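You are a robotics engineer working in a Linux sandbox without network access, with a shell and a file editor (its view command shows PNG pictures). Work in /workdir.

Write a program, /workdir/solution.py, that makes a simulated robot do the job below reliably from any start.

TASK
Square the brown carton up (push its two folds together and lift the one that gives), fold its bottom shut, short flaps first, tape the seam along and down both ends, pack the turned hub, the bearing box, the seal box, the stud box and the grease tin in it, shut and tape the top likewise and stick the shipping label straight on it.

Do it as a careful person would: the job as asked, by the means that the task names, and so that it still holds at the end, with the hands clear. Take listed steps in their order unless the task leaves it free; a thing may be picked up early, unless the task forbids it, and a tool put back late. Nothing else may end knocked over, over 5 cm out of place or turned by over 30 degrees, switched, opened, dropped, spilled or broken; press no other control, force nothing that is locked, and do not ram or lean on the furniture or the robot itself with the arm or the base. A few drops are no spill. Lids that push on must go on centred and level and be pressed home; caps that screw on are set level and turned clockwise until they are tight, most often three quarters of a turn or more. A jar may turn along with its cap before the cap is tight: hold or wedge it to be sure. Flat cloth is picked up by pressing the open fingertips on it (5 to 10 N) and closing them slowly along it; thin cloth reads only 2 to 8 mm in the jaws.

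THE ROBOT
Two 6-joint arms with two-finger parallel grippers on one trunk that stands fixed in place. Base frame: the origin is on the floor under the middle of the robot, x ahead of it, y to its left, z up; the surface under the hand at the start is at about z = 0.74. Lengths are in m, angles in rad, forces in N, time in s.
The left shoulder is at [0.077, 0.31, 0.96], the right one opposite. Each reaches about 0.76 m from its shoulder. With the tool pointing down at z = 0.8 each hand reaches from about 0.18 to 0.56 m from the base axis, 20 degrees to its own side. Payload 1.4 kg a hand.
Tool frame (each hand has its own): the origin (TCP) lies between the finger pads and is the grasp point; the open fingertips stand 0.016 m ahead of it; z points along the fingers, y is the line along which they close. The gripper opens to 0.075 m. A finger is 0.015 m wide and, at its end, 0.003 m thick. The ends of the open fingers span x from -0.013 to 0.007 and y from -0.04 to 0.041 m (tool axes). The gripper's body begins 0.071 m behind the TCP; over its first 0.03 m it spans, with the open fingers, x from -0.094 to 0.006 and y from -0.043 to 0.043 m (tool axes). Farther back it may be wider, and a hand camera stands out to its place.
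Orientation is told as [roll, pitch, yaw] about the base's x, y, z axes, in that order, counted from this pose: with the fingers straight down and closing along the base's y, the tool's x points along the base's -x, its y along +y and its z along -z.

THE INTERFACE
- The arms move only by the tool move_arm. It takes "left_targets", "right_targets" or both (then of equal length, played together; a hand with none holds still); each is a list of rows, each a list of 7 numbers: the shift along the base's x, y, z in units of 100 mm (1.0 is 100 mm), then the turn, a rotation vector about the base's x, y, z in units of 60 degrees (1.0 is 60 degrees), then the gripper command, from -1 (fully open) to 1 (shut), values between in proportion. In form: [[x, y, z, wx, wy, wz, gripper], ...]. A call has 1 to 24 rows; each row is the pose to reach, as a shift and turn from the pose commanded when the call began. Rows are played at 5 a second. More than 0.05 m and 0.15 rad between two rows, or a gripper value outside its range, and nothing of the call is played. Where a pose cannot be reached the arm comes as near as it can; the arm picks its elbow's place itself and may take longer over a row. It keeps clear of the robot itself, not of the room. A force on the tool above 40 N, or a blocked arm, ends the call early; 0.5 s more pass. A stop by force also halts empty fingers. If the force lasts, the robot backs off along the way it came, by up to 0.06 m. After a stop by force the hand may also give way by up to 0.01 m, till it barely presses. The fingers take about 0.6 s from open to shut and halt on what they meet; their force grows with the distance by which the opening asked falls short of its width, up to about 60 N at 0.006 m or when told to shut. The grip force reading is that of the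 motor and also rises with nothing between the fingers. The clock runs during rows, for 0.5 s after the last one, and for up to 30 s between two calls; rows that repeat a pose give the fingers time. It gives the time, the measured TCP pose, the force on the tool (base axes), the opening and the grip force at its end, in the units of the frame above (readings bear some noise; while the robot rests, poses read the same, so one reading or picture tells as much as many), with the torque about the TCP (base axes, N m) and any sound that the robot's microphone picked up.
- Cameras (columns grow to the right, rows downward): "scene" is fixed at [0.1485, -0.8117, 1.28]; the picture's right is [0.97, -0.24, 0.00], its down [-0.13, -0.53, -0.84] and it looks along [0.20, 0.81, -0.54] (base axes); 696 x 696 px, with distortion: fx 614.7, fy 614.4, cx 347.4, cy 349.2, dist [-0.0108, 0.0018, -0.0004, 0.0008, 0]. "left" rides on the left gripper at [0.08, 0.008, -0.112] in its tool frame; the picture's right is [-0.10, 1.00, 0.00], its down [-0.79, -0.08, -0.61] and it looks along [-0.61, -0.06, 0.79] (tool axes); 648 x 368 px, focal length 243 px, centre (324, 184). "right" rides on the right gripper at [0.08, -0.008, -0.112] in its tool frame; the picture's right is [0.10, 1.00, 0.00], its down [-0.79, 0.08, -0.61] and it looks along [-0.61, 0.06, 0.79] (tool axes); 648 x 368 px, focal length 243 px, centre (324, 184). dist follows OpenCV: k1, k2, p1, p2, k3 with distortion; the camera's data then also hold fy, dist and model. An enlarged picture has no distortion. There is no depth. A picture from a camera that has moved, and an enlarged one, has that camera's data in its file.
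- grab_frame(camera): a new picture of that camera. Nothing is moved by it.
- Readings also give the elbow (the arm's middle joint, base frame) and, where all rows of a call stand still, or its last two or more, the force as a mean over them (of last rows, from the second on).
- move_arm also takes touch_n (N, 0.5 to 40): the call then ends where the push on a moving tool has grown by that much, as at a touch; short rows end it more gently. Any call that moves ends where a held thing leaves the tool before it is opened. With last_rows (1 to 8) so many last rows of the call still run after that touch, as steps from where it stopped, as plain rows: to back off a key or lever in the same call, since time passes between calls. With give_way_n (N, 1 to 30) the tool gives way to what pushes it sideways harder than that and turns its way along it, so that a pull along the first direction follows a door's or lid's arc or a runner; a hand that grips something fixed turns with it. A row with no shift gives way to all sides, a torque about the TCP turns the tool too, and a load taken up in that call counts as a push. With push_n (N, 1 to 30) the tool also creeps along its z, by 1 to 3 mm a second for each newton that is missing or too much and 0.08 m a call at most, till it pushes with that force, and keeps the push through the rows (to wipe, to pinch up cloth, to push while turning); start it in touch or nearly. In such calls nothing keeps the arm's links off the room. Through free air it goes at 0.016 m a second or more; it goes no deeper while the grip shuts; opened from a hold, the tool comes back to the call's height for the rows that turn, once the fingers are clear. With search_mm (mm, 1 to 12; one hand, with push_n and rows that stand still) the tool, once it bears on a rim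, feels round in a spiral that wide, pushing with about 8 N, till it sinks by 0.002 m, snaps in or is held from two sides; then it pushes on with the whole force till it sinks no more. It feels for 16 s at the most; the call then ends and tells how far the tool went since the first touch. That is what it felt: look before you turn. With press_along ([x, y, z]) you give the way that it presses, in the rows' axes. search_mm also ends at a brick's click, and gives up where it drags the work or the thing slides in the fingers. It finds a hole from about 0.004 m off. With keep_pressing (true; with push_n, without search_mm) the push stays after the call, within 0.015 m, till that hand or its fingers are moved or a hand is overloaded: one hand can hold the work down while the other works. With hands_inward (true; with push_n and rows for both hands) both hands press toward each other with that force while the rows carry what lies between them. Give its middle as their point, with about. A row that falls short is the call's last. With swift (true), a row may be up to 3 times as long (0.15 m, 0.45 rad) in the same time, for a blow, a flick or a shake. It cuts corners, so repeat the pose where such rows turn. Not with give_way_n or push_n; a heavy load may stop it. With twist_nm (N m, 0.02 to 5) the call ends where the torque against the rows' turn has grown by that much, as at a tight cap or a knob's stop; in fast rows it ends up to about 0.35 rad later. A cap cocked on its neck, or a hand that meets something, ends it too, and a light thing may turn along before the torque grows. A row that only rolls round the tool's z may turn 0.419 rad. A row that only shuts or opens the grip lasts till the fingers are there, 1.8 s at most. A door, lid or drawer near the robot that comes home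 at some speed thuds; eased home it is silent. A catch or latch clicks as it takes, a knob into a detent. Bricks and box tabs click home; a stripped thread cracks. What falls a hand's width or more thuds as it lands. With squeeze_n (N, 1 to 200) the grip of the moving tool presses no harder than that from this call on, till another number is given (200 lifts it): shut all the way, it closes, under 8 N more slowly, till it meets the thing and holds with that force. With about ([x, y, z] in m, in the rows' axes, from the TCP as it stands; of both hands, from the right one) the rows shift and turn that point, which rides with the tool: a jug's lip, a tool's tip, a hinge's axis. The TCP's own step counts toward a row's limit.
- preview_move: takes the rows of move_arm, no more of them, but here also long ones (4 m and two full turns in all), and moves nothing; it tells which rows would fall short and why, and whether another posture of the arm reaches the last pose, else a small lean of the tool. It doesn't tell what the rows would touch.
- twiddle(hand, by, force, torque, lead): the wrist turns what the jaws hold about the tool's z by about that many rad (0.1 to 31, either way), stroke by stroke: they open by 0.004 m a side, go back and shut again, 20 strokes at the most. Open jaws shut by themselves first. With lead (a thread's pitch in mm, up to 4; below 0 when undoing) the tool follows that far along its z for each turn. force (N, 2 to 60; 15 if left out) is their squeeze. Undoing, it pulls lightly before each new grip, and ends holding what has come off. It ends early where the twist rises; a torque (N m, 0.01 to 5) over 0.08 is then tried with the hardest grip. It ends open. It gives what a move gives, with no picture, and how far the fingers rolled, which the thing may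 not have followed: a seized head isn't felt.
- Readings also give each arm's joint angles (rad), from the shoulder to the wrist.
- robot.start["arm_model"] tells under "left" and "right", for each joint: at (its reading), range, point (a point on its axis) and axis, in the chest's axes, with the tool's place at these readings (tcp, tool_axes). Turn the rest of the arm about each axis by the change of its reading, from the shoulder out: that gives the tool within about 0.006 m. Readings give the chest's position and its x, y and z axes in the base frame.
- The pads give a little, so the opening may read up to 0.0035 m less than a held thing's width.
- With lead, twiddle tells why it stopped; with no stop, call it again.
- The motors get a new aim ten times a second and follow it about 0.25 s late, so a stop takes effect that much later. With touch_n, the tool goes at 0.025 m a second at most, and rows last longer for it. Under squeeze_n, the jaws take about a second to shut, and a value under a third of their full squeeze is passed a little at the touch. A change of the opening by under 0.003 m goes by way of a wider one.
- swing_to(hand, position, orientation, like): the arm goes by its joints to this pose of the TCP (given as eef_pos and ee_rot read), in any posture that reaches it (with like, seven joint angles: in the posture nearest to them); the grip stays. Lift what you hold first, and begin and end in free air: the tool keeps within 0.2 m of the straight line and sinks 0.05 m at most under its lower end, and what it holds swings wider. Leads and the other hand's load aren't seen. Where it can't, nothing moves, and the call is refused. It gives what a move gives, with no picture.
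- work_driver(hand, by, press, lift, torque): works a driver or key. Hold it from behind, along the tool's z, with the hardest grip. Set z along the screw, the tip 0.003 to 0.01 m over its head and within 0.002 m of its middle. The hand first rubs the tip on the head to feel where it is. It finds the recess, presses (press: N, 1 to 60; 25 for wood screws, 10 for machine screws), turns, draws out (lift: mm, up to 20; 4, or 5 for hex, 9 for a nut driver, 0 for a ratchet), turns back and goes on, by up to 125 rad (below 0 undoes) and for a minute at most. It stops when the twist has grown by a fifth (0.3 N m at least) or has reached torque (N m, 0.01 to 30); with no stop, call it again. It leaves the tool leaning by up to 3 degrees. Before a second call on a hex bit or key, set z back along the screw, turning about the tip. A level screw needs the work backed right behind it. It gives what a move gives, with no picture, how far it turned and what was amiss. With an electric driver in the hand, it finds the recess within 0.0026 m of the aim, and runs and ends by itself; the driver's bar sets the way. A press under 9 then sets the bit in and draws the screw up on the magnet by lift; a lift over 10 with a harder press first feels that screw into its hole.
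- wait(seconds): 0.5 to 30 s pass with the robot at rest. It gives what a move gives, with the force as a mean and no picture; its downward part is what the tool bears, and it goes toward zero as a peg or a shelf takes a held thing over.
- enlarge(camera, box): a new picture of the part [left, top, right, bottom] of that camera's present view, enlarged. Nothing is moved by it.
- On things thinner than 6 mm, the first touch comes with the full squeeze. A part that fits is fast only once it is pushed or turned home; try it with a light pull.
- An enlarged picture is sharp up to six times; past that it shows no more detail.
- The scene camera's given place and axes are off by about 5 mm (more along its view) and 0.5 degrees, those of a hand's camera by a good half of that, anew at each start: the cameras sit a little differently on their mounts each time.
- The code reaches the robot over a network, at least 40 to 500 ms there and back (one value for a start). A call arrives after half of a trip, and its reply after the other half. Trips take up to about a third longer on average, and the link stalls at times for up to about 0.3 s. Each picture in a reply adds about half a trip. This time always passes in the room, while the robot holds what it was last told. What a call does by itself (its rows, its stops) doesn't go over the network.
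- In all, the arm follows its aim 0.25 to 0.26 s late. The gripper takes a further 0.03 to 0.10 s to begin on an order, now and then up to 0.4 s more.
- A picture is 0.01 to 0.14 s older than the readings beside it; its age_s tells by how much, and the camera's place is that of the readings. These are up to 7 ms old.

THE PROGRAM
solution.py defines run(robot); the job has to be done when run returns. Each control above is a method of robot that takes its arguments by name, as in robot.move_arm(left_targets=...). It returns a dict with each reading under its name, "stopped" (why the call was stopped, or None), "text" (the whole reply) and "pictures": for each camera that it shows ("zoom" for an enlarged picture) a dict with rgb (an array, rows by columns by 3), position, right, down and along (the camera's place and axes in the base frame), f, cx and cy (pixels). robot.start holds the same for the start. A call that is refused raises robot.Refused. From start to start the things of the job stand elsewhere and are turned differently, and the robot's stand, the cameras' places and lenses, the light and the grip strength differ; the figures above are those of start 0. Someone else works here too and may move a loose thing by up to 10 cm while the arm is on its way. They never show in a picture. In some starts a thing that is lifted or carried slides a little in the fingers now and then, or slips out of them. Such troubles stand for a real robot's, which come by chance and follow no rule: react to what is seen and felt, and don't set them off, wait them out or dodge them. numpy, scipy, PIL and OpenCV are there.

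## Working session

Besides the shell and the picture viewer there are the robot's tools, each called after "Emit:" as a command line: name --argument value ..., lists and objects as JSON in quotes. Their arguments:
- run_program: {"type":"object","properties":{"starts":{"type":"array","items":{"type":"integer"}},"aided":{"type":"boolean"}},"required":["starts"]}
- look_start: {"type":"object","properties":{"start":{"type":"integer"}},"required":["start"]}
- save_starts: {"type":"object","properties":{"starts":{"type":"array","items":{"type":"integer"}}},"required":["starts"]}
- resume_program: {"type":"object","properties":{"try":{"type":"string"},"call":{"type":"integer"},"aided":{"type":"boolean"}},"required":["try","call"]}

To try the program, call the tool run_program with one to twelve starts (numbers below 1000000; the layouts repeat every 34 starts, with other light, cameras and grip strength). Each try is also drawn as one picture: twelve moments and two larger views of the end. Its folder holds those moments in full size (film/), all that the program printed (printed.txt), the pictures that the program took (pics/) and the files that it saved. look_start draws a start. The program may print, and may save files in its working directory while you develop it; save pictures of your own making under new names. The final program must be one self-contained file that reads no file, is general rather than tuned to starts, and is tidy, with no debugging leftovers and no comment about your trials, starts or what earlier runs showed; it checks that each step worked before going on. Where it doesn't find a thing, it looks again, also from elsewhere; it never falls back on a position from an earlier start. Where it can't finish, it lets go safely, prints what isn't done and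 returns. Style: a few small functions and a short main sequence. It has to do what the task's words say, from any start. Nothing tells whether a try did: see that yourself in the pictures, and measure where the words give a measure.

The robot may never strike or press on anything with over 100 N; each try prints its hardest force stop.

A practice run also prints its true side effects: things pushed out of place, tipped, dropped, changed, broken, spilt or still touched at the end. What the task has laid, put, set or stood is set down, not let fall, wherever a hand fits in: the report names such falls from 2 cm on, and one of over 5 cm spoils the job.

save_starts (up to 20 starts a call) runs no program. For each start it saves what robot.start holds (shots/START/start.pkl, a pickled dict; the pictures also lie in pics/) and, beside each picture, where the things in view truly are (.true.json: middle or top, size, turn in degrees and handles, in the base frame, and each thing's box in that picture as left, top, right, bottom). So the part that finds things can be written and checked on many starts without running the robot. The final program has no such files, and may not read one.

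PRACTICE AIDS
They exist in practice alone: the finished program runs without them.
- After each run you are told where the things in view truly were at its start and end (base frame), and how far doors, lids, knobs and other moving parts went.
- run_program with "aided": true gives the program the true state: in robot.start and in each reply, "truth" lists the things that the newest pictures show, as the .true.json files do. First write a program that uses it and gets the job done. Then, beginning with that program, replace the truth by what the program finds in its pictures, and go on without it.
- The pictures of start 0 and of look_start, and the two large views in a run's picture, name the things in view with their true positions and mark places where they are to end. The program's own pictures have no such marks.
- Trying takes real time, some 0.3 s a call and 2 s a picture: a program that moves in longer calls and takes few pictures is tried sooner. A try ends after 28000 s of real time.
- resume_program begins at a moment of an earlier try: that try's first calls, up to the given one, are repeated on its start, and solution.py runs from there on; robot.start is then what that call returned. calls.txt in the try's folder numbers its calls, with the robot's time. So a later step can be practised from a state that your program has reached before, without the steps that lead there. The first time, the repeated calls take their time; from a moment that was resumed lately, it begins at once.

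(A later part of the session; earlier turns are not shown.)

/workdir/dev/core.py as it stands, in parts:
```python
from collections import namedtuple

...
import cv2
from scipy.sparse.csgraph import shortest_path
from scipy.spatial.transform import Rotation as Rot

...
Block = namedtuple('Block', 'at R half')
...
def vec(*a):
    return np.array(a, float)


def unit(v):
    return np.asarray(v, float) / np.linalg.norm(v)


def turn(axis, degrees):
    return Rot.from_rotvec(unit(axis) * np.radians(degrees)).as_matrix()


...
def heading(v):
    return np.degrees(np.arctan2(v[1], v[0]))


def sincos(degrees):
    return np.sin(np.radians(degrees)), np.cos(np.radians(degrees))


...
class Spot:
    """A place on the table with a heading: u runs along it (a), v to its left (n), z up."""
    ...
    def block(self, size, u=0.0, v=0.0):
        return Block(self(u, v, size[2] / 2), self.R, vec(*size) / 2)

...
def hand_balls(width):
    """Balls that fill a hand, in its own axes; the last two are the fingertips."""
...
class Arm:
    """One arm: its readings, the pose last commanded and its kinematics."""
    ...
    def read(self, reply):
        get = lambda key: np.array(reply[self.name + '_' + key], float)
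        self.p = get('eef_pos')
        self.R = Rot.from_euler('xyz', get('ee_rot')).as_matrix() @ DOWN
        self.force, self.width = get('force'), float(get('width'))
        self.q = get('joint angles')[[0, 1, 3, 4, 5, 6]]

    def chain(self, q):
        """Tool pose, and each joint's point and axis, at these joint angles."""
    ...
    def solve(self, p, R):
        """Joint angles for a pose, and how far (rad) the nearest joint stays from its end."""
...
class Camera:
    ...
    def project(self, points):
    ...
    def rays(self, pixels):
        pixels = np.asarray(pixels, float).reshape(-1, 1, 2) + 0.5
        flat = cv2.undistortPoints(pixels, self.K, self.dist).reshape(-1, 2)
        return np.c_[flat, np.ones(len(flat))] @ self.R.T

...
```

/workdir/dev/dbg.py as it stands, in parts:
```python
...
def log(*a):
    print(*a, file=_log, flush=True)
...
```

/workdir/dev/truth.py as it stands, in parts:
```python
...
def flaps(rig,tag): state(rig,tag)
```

View /workdir/tmp/a.png

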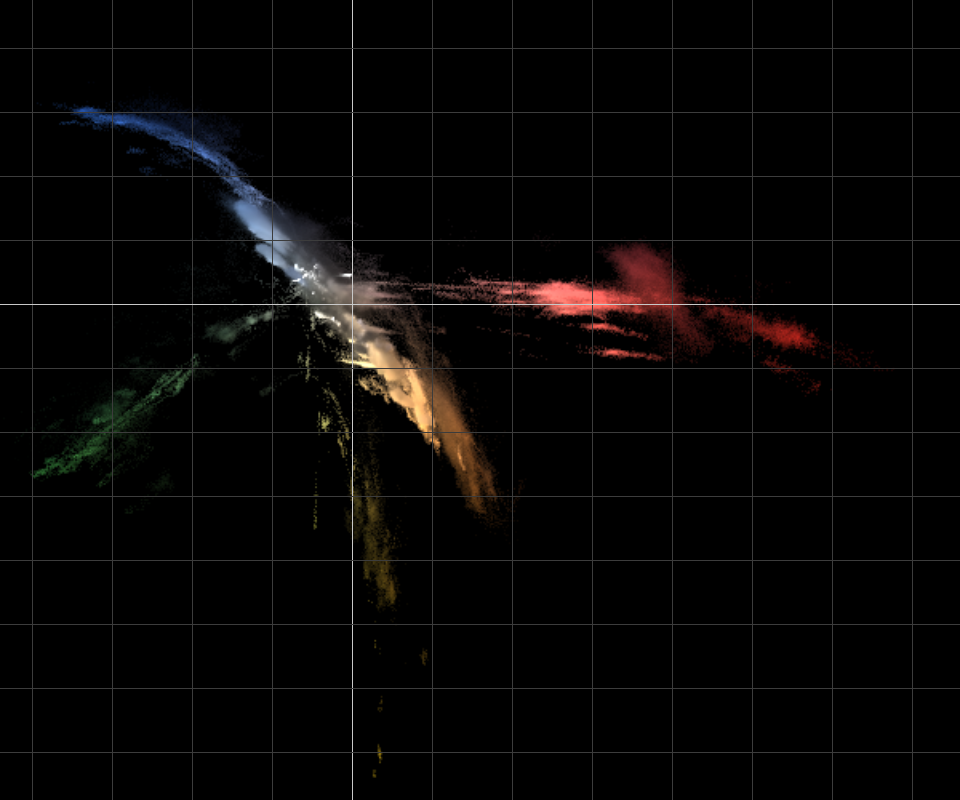

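```bash
cd /workdir && cat > dev/eyes.py <<'E'
TABLE_TINT = vec(-0.185, 0.225)
CUBE = np.array([(x, y, z) for x in (-1, 1) for y in (-1, 1) for z in (-1, 1)], float)


def ramp(value, low, high):
    return np.clip((value - low) / (high - low), 0, 1)


def cuboid(block):
    return block.at + (CUBE * block.half) @ block.R.T


def drum(spot, radius, low, high, u=0.0, v=0.0):
    """The corners of an upright cylinder."""
    return np.array([spot(u + radius * c, v + radius * s, z) for s, c in map(sincos, range(0, 360, 20)) for z in (low, high)])


class View(Camera):
    """A picture sorted by colour, with how far its camera may be off: shifts, and turns about a pivot."""

    def __init__(self, picture, pivot=None, doubt=(0.0, 0.0), hiding=np.zeros((0, 4))):
        super().__init__(picture)
        self.pivot, self.doubt, self.hiding = self.at if pivot is None else pivot, np.repeat(doubt, 3), hiding
        logs = np.log(cv2.GaussianBlur(self.rgb.astype(np.float32), (0, 0), 0.6) + 4)
        self.light, tint = logs.mean(axis=2), logs[..., ::2] - logs[..., 1:2]
        bluish = (np.abs(tint - TABLE_TINT) < 0.11).all(axis=2) & (self.light > 3.8)
        if bluish.mean() > 0.02:
            tint = tint + TABLE_TINT - np.median(tint[bluish], axis=0)
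        self.tint, self.maps = tint, {}

    def share(self, colour):
        """How surely each pixel has this colour."""
        if colour not in self.maps:
            self.maps[colour] = COLOURS[colour](*np.moveaxis(self.tint, 2, 0), self.light).astype(np.float32)
        return self.maps[colour]

    def moved(self, by):
        view, R = copy(self), Rot.from_rotvec(by[3:]).as_matrix()
        view.at, view.R = self.pivot + R @ (self.at - self.pivot) + by[:3], R @ self.R
        return view


def hued(hue, spread, strength):
    def share(red, blue, light):
        off = np.abs((np.degrees(np.arctan2(blue, red)) - hue + 180) % 360 - 180)
        return ramp(off, spread + 6, spread - 6) * ramp(np.hypot(red, blue), 0.6 * strength, 1.4 * strength)
    return share


def table_like(red, blue, light):
    return ramp(np.hypot(red - 1.1 * TABLE_TINT[0], blue - 1.1 * TABLE_TINT[1]), 0.24, 0.12)


COLOURS = {'brown': hued(-52, 22, 0.18), 'red': hued(-5, 20, 0.45), 'yellow': hued(-80, 10, 0.5),
           'green': hued(-145, 25, 0.3), 'blue': hued(130, 20, 0.58), 'table': table_like,
           'thing': lambda *pixel: 1 - table_like(*pixel)}


def first_hits(eye, rays, hulls):
    """Which hull each ray meets first (-1 for none), and how far along it."""
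    depths = np.full((len(hulls) + 1, len(rays)), 1e3)
    for k, hull in enumerate(hulls):
        slope = rays @ hull.equations[:, :3].T + 1e-12
        depth = -(hull.equations @ np.r_[eye, 1]) / slope
        enter, leave = np.where(slope < 0, depth, 0).max(axis=1), np.where(slope > 0, depth, 1e3).min(axis=1)
        depths[k + 1] = np.where(np.maximum(enter, 0) < leave, enter, 2e3)
    return depths.argmin(axis=0) - 1, depths.min(axis=0)


def contour(view, solids, hulls, spacing=0.006):
    """Points on the visible outlines of solids: as mixes of all corners, with pixel, normal and what lies to each side."""
    corners = np.vstack([points for points, _ in solids])
    rows, first = [], 0
    for k, hull in enumerate(hulls):
        front = hull.equations @ np.r_[view.at, 1] > 0
        for face, side in zip(*np.nonzero(front[:, None] & ~front[hull.neighbors])):
            i, j = np.delete(hull.simplices[face], side) + first
            if np.cross(corners[i] - view.at, corners[j] - view.at) @ (hull.points.mean(axis=0) - view.at) < 0:
                i, j = j, i
            count = int(np.linalg.norm(corners[i] - corners[j]) / spacing + 0.3)
            rows += [(k, i, j, (step + 0.5) / count) for step in range(count)]
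        first += len(hull.points)
    own, i, j, part = np.reshape(rows, (-1, 4)).T
    mix = np.eye(len(corners))[i.astype(int)] * (1 - part[:, None]) + np.eye(len(corners))[j.astype(int)] * part[:, None]
    points = mix @ corners
    pixel = view.project(points)
    along = view.project(points + 0.01 * (corners[j.astype(int)] - corners[i.astype(int)])) - pixel
    normal = along[:, ::-1] * (1, -1) / (np.linalg.norm(along, axis=1, keepdims=True) + 1e-9)
    sight = points - view.at
    nearest = np.clip(sight @ (view.hiding[:, :3] - view.at).T / (sight ** 2).sum(axis=1, keepdims=True), 0, 1)
    hidden = np.linalg.norm(view.at + nearest[..., None] * sight[:, None] - view.hiding[:, :3], axis=2) < view.hiding[:, 3]
    seen = (sight @ view.R[:, 2] > 0.03) & ((pixel > 4) & (pixel < vec(*view.rgb.shape[1::-1]) - 5)).all(axis=1) & ~hidden.any(axis=1)
    if not seen.any():
        return mix[seen], pixel[seen], normal[seen], own[seen], own[seen]
    mix, pixel, normal, own = mix[seen], pixel[seen], normal[seen], own[seen]
    inner, near = first_hits(view.at, view.rays(pixel - 0.05 * normal), hulls)
    outer, far = first_hits(view.at, view.rays(pixel + 2.5 * normal), hulls)
    seen = (inner == own) & (far > near + 0.012)
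    return mix[seen], pixel[seen], normal[seen], inner[seen], outer[seen]


def sample(image, pixels):
    pixels = pixels.astype(np.float32)
    return cv2.remap(image, pixels[..., 0], pixels[..., 1], cv2.INTER_LINEAR, borderMode=cv2.BORDER_REPLICATE)


def find_edges(view, solids, hulls, reach):
    """For points on the outlines, where the picture has the edge that belongs there, and how clearly."""
    mix, pixel, normal, inner, outer = contour(view, solids, hulls)
    if not len(mix):
        return mix, pixel, normal, np.zeros(0)
    steps = np.arange(-reach - 3, reach + 3.1, 0.5)
    lines = pixel[:, None] + steps[:, None] * normal[:, None]
    drop = lambda values: uniform_filter1d(values[:, :-6] - values[:, 6:], 5, axis=1)
    colours = np.array([colour for _, colour in solids] + ['none'])
    clear = 0.6 * ramp(np.abs(drop(sample(view.light, lines))), 0.03, 0.3) * (reach < 7)
    for colour in set(colours[inner]):
        outline = (colours[inner] == colour) & (colours[outer] != colour)
        if outline.any():
            clear[outline] = drop(sample(view.share(colour), lines[outline]))
    steps = steps[3:-3]
    best = (clear * (1 - 0.35 * np.abs(steps / reach))).argmax(axis=1)
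    peak = np.maximum(clear - 0.7 * clear[np.arange(len(best)), best, None], 0) * (np.abs(steps - steps[best, None]) < 2.6)
    offset = peak @ steps / (peak.sum(axis=1) + 1e-9)
    return mix, pixel + offset[:, None] * normal, normal, ramp(clear[np.arange(len(best)), best], 0.15, 0.6)


def fit(views, model, guess, doubt, reaches=(20, 12, 6, 4, 3)):
    """Adjust a model's numbers, and the cameras, till its outlines lie on the edges in the pictures.

    Gives the numbers, each camera's correction and the share of the outline that was found."""
    count = len(guess)
    scale = np.concatenate([doubt, *(view.doubt for view in views)])
    split = lambda x: (guess + (x * scale)[:count], (x * scale)[count:].reshape(-1, 6))
    x = np.zeros(len(scale))
    for reach in reaches:
        numbers, moves = split(x)
        solids = model(numbers)
        hulls = [ConvexHull(points) for points, _ in solids]
        edges = [find_edges(view.moved(move), solids, hulls, reach) for view, move in zip(views, moves)]
        clear = np.concatenate([edge[3] for edge in edges])

        def misses(x):
            numbers, moves = split(x)
            corners = np.vstack([points for points, _ in model(numbers)])
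            return np.concatenate([((view.moved(move).project(mix @ corners) - found) * normal).sum(axis=1)
                                   for view, move, (mix, found, normal, _) in zip(views, moves, edges)])

        miss = misses(x)
        slope = np.transpose([(misses(x + step) - miss) * 100 if size else 0 * miss for step, size in zip(np.eye(len(x)) / 100, scale)])
        step = np.zeros(len(x))
        for width in np.geomspace(reach, reach / 4, 6):
            weight = clear / (1 + ((miss + slope @ step) / width) ** 2) ** 2 / (2 + reach ** 2 / 4)
            step = -np.linalg.solve((slope.T * weight) @ slope + np.eye(len(x)), (slope.T * weight) @ miss + x)
        x = x + step
    found = clear * (np.abs(miss + slope @ step) < 1.5)
    return *split(x), found.sum() / (len(found) + 10)
E
cat > dev/shapes.py <<'E'
GOODS = {'turned hub': (0.052, 0.052, 0.03), 'bearing box': (0.052, 0.052, 0.02), 'seal box': (0.052, 0.052, 0.022),
         'stud box': (0.07, 0.042, 0.028), 'grease tin': (0.05, 0.05, 0.026)}
LONG, WIDE, HIGH, FLAP, BOARD = 0.21, 0.15, 0.091, 0.075, 0.003


def carton_solids(spot, roll, wall, flaps):
    """The boards of the carton round its middle: rolled about its length, with this angle between its walls.

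    The flaps' angles go front, right, back, left, first for the bottom, then for the top."""
    sine, cosine = sincos(wall)
    long, short = LONG * X, WIDE * (cosine * X + sine * Z)
    corner = -(long + short) / 2 + 0.007 * max(cosine, 0) ** 2 * Z * vec(0, 0, 1, 1)[:, None]
    corner += (0 * X, long, long + short, short)
    boards = []
    for k, side in enumerate((long, short, -long, -short)):
        along, middle = unit(side), corner[k] + side / 2
        inward = np.cross(along, Y)
        half, middle = HIGH / 2 - 0.004 * (k % 2), middle + inward * BOARD / 2
        length = np.linalg.norm(side)
        boards.append(Block(middle, np.c_[along, Y, inward], vec(length / 2, half, BOARD / 2)))
        for end, angle in ((-Y, flaps[k]), (Y, flaps[k + 4])):
            sine, cosine = sincos(angle)
            out = cosine * end + sine * inward
            boards.append(Block(middle + half * end + out * FLAP / 2, np.c_[along, out, np.cross(along, out)],
                                vec(length / 2 - 0.003, FLAP / 2, BOARD / 2)))
    corners = np.array([cuboid(board) for board in boards]) @ (spot.R @ turn(X, -roll)).T
    corners += spot.at - corners[..., 2].min() * Z
    return [(points, 'brown') for points in corners]


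def good_solids(name, spot):
    size = GOODS[name]
    if name == 'grease tin':
        return [(drum(spot, 0.025, 0, size[2]), 'thing')]
    if name == 'turned hub':
        return [(drum(spot, 0.026, 0, 0.012), 'thing'), (drum(spot, 0.018, 0.012, size[2]), 'thing')]
    return [(cuboid(spot.block(size)), 'thing')]
E
sed -i 's/^from collections import namedtuple/from collections import namedtuple\nfrom copy import copy/; s/^from scipy.sparse.csgraph/from scipy.ndimage import uniform_filter1d\nfrom scipy.sparse.csgraph/; s/^from scipy.spatial.transform/from scipy.spatial import ConvexHull\nfrom scipy.spatial.transform/' dev/core.py
cat > tmp/vis.py <<'E'
import sys,pickle,os,json,time,glob
for f in ('core','rig','eyes','shapes'): exec(open('/workdir/dev/%s.py'%f).read())
np.set_printoptions(precision=3,suppress=True,linewidth=200)
def draw(view,solids,reach=3,k=2):
    im=cv2.resize(view.rgb[:,:,::-1],None,fx=k,fy=k,interpolation=cv2.INTER_CUBIC)
    hulls=[ConvexHull(p) for p,_ in solids]
    mix,pixel,normal,inner,outer=contour(view,solids,hulls)
    _,found,_,clear=find_edges(view,solids,hulls,reach)
    for p,f,c in zip(pixel,found,clear):
        ok=c>.3 and np.linalg.norm(p-f)<1.5
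        cv2.circle(im,tuple(int(v*8) for v in ((p+.5)*k-.5)),10,(0,255,0) if ok else (0,0,255),-1,cv2.LINE_AA,3)
    return im
def grid(ims,cols,out='/workdir/tmp/a.png',scale=1):
    ims=[cv2.resize(i,None,fx=scale,fy=scale,interpolation=cv2.INTER_AREA) for i in ims]
    h=max(i.shape[0] for i in ims); w=max(i.shape[1] for i in ims)
    big=np.zeros((h*-(-len(ims)//cols),w*cols,3),np.uint8)
    for n,i in enumerate(ims): big[n//cols*h:n//cols*h+i.shape[0],n%cols*w:n%cols*w+i.shape[1]]=i
    cv2.imwrite(out,big)
def loadpic(png):
    d=json.load(open(png[:-4]+'.json')); d['rgb']=cv2.imread(png)[:,:,::-1].copy(); return d
E
cat > tmp/cal1.py <<'E'
exec(open('/workdir/tmp/vis.py').read())
res={}
for s in (59,93,7):
    out,st=pickle.load(open('runs/046_start%d/cal.pkl'%s,'rb'))
    T={}
    for o in out: T.update({t['name']:t for t in o[7]})
    c=T['brown carton']; ax=T['brown carton front bottom flap']['axis']
    # yaw from far-apart panel centres
    d=np.array(T['brown carton right bottom flap']['centre'])-T['brown carton left bottom flap']['centre']
    sp=Spot(c['centre'],(heading(d)+c['yaw'])/2); sp=Spot(sp(.075),sp.heading)
    solids=carton_solids(sp,0,2,np.zeros(8))
    for k in GOODS: solids+=good_solids(k,Spot(T[k]['centre'],T[k]['yaw']))
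    ims=[];rows=[]
    for name,q,p,R,F,M,pic,tr,qc in out:
        b=hand_balls(.075); b=np.c_[p+b[:,:3]@R.T,b[:,3]][4:]
        v=View(pic,p,(.008,.06),b); t0=time.time()
        _,mv,sc=fit([v],lambda x:solids,np.zeros(0),np.zeros(0),(24,16,10,6,4,3,3))
        rows.append((name,q,p,R,F,M,qc,mv[0],sc))
        if s==59: print(name,(mv[0][:3]*1000).round(),np.degrees(mv[0][3:]).round(1),round(sc,2),round(time.time()-t0,2))
        ims.append(draw(v.moved(mv[0]),solids))
    res[s]=(rows,st)
    if s==59: grid(ims[:3]+ims[22:25],2,scale=.7)
pickle.dump(res,open('tmp/cal1.pkl','wb'))
E
python3 tmp/cal1.py
```

```text
left [-2. -0. -7.] [-1.3  1.1  2.9] 0.68 0.18
left [-3.  5. -5.] [1.3 1.5 2.8] 0.79 0.12
left [-1.  1. -5.] [-0.8  1.5  2.3] 0.91 0.14
left [-7.  2. -6.] [-0.6  2.3  2.5] 0.72 0.13
left [ -4.   5. -10.] [-1.   2.4  2. ] 0.75 0.14
left [ 2.  4. -5.] [-0.4  1.   2.5] 0.82 0.15
left [-1.  2. -7.] [-0.6  0.7  2.5] 0.86 0.12
left [ 3.  5. -6.] [0.2 0.9 2.9] 0.82 0.13
left [-5. -2. -3.] [-1.6  2.4  2.4] 0.69 0.14
left [-4.  1. -6.] [-1.4  1.9  2.6] 0.48 0.13
left [-6.  4. -7.] [-0.1  2.1  2.2] 0.81 0.14
left [ -3.   5. -11.] [-1.1  0.8  1.8] 0.7 0.16
left [-3.  4. -6.] [0.2 2.7 1.9] 0.9 0.14
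left [ 2.  5. -7.] [-0.5  1.2  2.2] 0.69 0.11
left [-5.  9. -9.] [0.8 0.8 2.9] 0.8 0.13
left [-1.  1. -6.] [-0.9  1.   2.1] 0.93 0.15
left [-5.  1. -4.] [-0.7  2.5  2. ] 0.71 0.15
left [ 0.  3. -6.] [-0.7  1.2  2.2] 0.88 0.12
left [ 2.  5. -9.] [0.3 1.2 2.4] 0.9 0.14
left [-5. -2. -3.] [-1.2  2.4  2.4] 0.63 0.2
left [-5. -1. -8.] [-1.2  1.8  2.7] 0.54 0.19
left [-1. -1. -4.] [-1.5  1.6  2.4] 0.64 0.15
right [ 0.  1. -4.] [ 1.2 -0.6 -1.3] 0.73 0.11
right [-3. -1. -2.] [ 0.8 -1.8 -1.6] 0.91 0.12
right [-4.  2. -1.] [ 0.3 -1.4 -1.7] 0.87 0.13
right [ 1.  1. -3.] [ 0.1 -1.  -1.5] 0.81 0.11
right [ 0.  2. -5.] [ 0.2 -1.6 -1.5] 0.73 0.13
right [ 2. -2.  1.] [ 1.5 -1.3 -1.1] 0.66 0.13
right [ 1.  3. -4.] [ 0.3 -1.1 -1.4] 0.8 0.12
right [-2.  1. -3.] [ 0.4 -1.1 -1.4] 0.82 0.14
right [ 3. -3.  1.] [ 0.8 -0.9 -1.3] 0.66 0.16
right [ 1. -1. -5.] [ 0.2 -1.3 -1.7] 0.74 0.12
right [ 1.  0. -5.] [ 0.  -1.4 -1.8] 0.82 0.13
right [-2.  1. -2.] [ 0.7 -2.3 -1.6] 0.7 0.14
right [-2. -1.  3.] [ 0.9  0.3 -1.3] 0.68 0.13
right [ 0.  4. -5.] [ 0.9 -0.8 -1.4] 0.81 0.11
right [-1.  1. -2.] [ 0.2 -1.7 -1.4] 0.87 0.14
right [-2.  2.  1.] [ 0.3 -0.4 -1.5] 0.49 0.11
right [ 2. -1. -0.] [ 0.1 -1.2 -1.8] 0.81 0.14
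right [-1. -0. -2.] [ 0.1 -1.6 -1.7] 0.81 0.13
right [-0. -0. -5.] [-0.4 -1.4 -1.9] 0.84 0.12
right [ 1.  1. -2.] [-0.1 -1.4 -1.6] 0.79 0.14
right [  1.   1. -10.] [ 0.9 -1.1 -1.5] 0.78 0.09
right [-6.  1.  1.] [-0.1 -0.2 -1.4] 0.57 0.1
```

View /workdir/tmp/a.png

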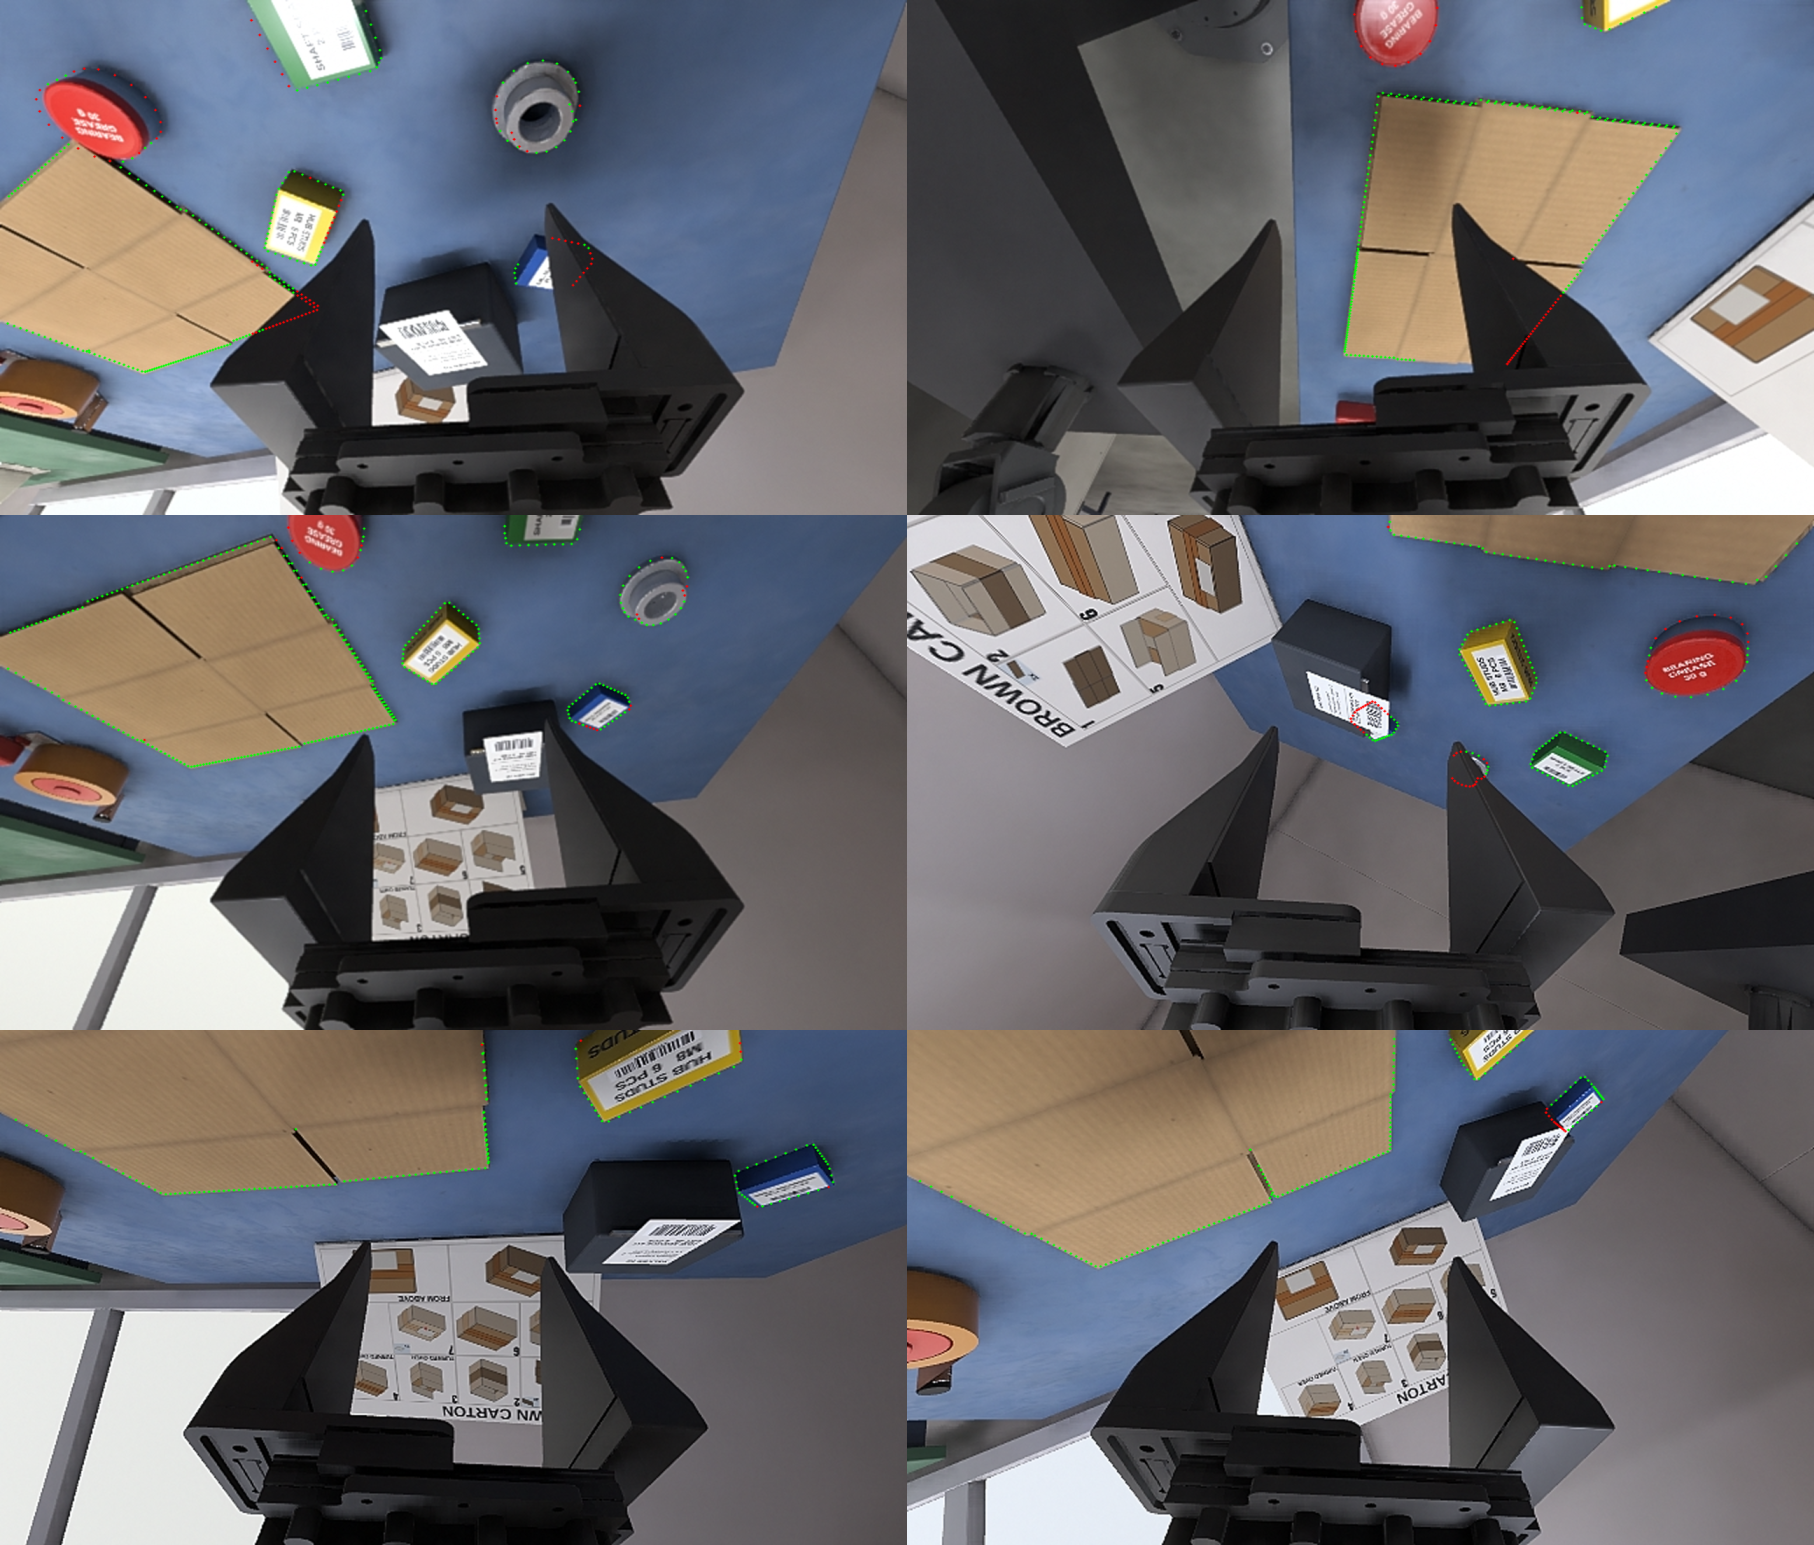

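```bash
cd /workdir && cat > tmp/cal2.py <<'E'
exec(open('/workdir/tmp/vis.py').read())
res=pickle.load(open('tmp/cal1.pkl','rb'))
def jac(arm,q):
    p,R,pts,ax=arm.chain(q); return np.vstack([np.cross(ax,p-pts).T,ax.T]),p,R,pts,ax
def grav(p,R,pts,ax):
    ms=[(1.0,(pts[1]+pts[2])/2,1),(0.8,(pts[2]+pts[3])/2,2),(0.4,pts[4],3),(0.9,p+R@vec(-.03,0,-.12),5)]
    return np.array([sum(m*9.81*np.cross(ax[j],c-pts[j])@-Z for m,c,k in ms if k>=j) for j in range(6)])
for s,(rows,st) in res.items():
  for name in ('left','right'):
    arm=Arm(name,st); rs=[r for r in rows if r[0]==name and r[8]>.6]
    Y=np.array([r[7] for r in rs]); W=np.r_[np.full(3,1/.0015),np.full(3,1/.005)]
    print(s,name,len(rs),'mean',(Y.mean(0)[:3]*1000).round(),np.degrees(Y.mean(0)[3:]).round(1),'sd',(Y.std(0)[:3]*1000).round(1),np.degrees(Y.std(0)[3:]).round(2))
    for label in ('off','off+mount','off+mount+grav','off+mount+base','all'):
        A=[]
        for r in rs:
            J,p,R,pts,ax=jac(arm,r[1]); cols=[J*.03]
            c=R@vec(.08,0,-.112)
            if label!='off': cols.append(np.vstack([np.c_[R*.002,np.cross(R.T,-c).T*.004],np.c_[np.zeros((3,3)),R*.004]]))
            if 'grav' in label or label=='all': cols.append(J*grav(p,R,pts,ax)*vec(.005,.005,.005,.03,.03,.03))
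            if 'base' in label or label=='all': cols.append(np.vstack([np.eye(3)*.003,np.zeros((3,3))]))
            if label=='all': cols.append(J*np.tanh(grav(p,R,pts,ax)/.05)*.01); cols.append(J*np.sign(r[6]-r[1])*.005)
            A.append(np.hstack(cols))
        A=np.array(A); B=(A*W[:,None]).reshape(-1,A.shape[2]); y=(Y*W).ravel()
        x=np.linalg.solve(B.T@B+np.eye(B.shape[1]),B.T@y); e=Y-A@x
        print('   %-15s'%label,'res',(e.std(0)[:3]*1000).round(1),np.degrees(e.std(0)[3:]).round(2),'off',np.degrees(x[:6]*.03).round(1), x[12:].round(1) if label=='all' else '')
E
python3 tmp/cal2.py
```

```text
59 left 20 mean [-2.  3. -6.] [-0.5  1.6  2.4] sd [2.9 2.7 2.2] [0.75 0.65 0.32]
   off             res [1.9 1.7 1.5] [0.34 0.32 0.16] off [-0.5  0.5  0.5  0.2 -0.5  2.3] 
   off+mount       res [1.4 1.4 1.4] [0.32 0.28 0.16] off [-0.6  0.3  0.6  0.3 -0.4  2.2] 
   off+mount+grav  res [1.2 1.2 1.4] [0.27 0.29 0.16] off [-0.6  0.  -0.9  0.6 -0.3  2.3] 
   off+mount+base  res [1.  1.3 1.4] [0.33 0.27 0.16] off [-0.3  0.4  0.1  0.8 -0.3  2.5] 
   all             res [1.  1.  1.3] [0.26 0.25 0.14] off [-0.2 -0.5 -0.6  0.9 -0.2  2.6] [ 0.   0.3  0.8 -0.2 -0.5 -0.1  0.7  0.6 -1.2  0.  -0.1 -0.1  0.2 -0.2  0.1 -0.1 -0.3 -0.4 -0.5 -0.3 -0.1]
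59 right 20 mean [-0.  0. -3.] [ 0.5 -1.2 -1.5] sd [1.7 1.7 2.8] [0.47 0.52 0.2 ]
   off             res [2.3 1.8 2.7] [0.4  0.39 0.2 ] off [ 0.2 -0.8  1.9 -2.4  0.6  1.6] 
   off+mount       res [1.6 1.7 2.6] [0.29 0.36 0.19] off [ 0.3 -0.6  1.5 -1.9  0.6  1.7] 
   off+mount+grav  res [1.4 1.7 2.4] [0.32 0.37 0.19] off [ 0.3 -1.3  0.7 -1.9  0.6  1.7] 
   off+mount+base  res [1.6 1.7 2.5] [0.29 0.36 0.19] off [ 0.1 -0.1  1.  -1.9  0.5  1.5] 
   all             res [1.4 1.7 2.2] [0.3  0.36 0.19] off [ 0.1 -0.9  0.1 -1.6  0.5  1.5] [ 0.   0.3  0.8  0.  -0.4 -0.2 -0.9  0.2  0.5  0.  -0.2  0.  -0.6  0.3  0.1 -0.  -0.3  0.2  0.2  0.   0.2]
93 left 19 mean [-4.  4. -3.] [-0.5  1.5  2.8] sd [2.3 3.7 2. ] [0.78 0.74 0.49]
   off             res [1.7 3.  1.5] [0.43 0.4  0.29] off [-0.5 -0.2  0.8  0.6 -0.3  2.7] 
   off+mount       res [1.6 2.3 1.2] [0.38 0.39 0.31] off [-0.7  0.4  0.1  0.7 -0.6  2.5] 
   off+mount+grav  res [1.4 2.4 1.2] [0.36 0.36 0.28] off [-0.7 -0.3 -0.5  0.6 -0.5  2.5] 
   off+mount+base  res [1.4 1.9 1.2] [0.39 0.38 0.31] off [-0.5  0.  -0.1  1.3 -0.5  2.7] 
   all             res [1.3 1.8 1. ] [0.32 0.31 0.24] off [-0.3 -1.2  0.2  1.2 -0.4  2.9] [ 0.   0.3  0.   0.4 -0.1  0.2  1.6  0.3 -2.   0.  -0.2  0.   0.1 -0.1  0.6 -0.1  0.  -0.2 -0.  -0.4 -0.4]
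93 right 20 mean [-2. -1.  2.] [ 0.8 -1.1 -1.5] sd [3.2 1.8 2.2] [0.47 0.33 0.27]
   off             res [3.7 2.5 3. ] [0.34 0.27 0.23] off [ 0.1 -1.5  1.7 -1.4  0.5  1.5] 
   off+mount       res [1.4 1.7 2.8] [0.31 0.28 0.23] off [ 0.3 -0.8  1.7 -2.   0.4  1.6] 
   off+mount+grav  res [1.4 1.6 2.6] [0.29 0.25 0.23] off [ 0.3 -1.6  0.  -1.8  0.5  1.7] 
   off+mount+base  res [1.5 1.6 2.7] [0.3  0.27 0.23] off [-0.  -0.4  0.9 -1.7  0.3  1.4] 
   all             res [1.6 1.4 2.6] [0.25 0.25 0.2 ] off [ 0.  -1.  -0.6 -1.5  0.3  1.4] [ 0.   0.2  1.3  0.1  0.8 -0.2 -0.9  0.2 -0.3  0.  -0.2 -0.1 -0.2 -0.5 -0.2  0.2 -0.1  0.1  0.2  0.4 -0.5]
7 left 20 mean [-1.  5. -7.] [ 1.6  2.1 -1.8] sd [2.8 3.  2.2] [0.92 0.44 0.29]
   off             res [1.6 2.6 2.6] [0.42 0.29 0.25] off [-0.5  1.7 -1.1  2.  -0.2 -2.4] 
   off+mount       res [1.6 2.6 2.2] [0.38 0.29 0.24] off [-0.6  1.3 -1.2  2.6 -0.3 -2.4] 
   off+mount+grav  res [1.3 2.6 1.7] [0.41 0.29 0.25] off [-0.6  1.8 -2.4  2.3 -0.4 -2.4] 
   off+mount+base  res [1.3 1.7 1.1] [0.38 0.23 0.24] off [-0.   0.1  0.1  2.6 -0.2 -1.9] 
   all             res [1.3 1.6 1. ] [0.31 0.23 0.25] off [ 0.  -0.5 -0.2  1.9 -0.1 -1.8] [ 0.   0.2  0.4  0.3 -0.8  0.1  3.1  0.  -1.2  0.  -0.1 -0.   0.7  0.3 -0.1 -0.2  0.  -0.1  0.  -0.4 -0.2]
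7 right 21 mean [-2.  0. -1.] [-0.   0.3 -0.7] sd [1.9 1.8 2.6] [0.55 0.63 0.28]
   off             res [1.8 1.5 2.5] [0.46 0.69 0.26] off [0.1 0.1 0.1 0.2 0.1 0.8] 
   off+mount       res [1.6 1.3 1.9] [0.36 0.41 0.29] off [ 0.1  0.7 -0.1  0.   0.3  0.8] 
   off+mount+grav  res [1.6 1.3 1.6] [0.35 0.32 0.26] off [ 0.1 -0.4 -0.7  0.1  0.4  0.8] 
   off+mount+base  res [1.4 1.2 1.9] [0.36 0.4  0.29] off [-0.   0.7  0.5 -0.5  0.3  0.7] 
   all             res [1.4 1.2 1.5] [0.33 0.26 0.21] off [ 0.1 -1.   0.2 -0.2  0.4  0.8] [ 0.   0.5  0.4  0.2  1.5  0.2  0.7  0.6  0.9  0.  -0.2  0.  -0.  -0.5  0.1 -0.1 -0.3  0.   0.  -0.4 -0.6]
```

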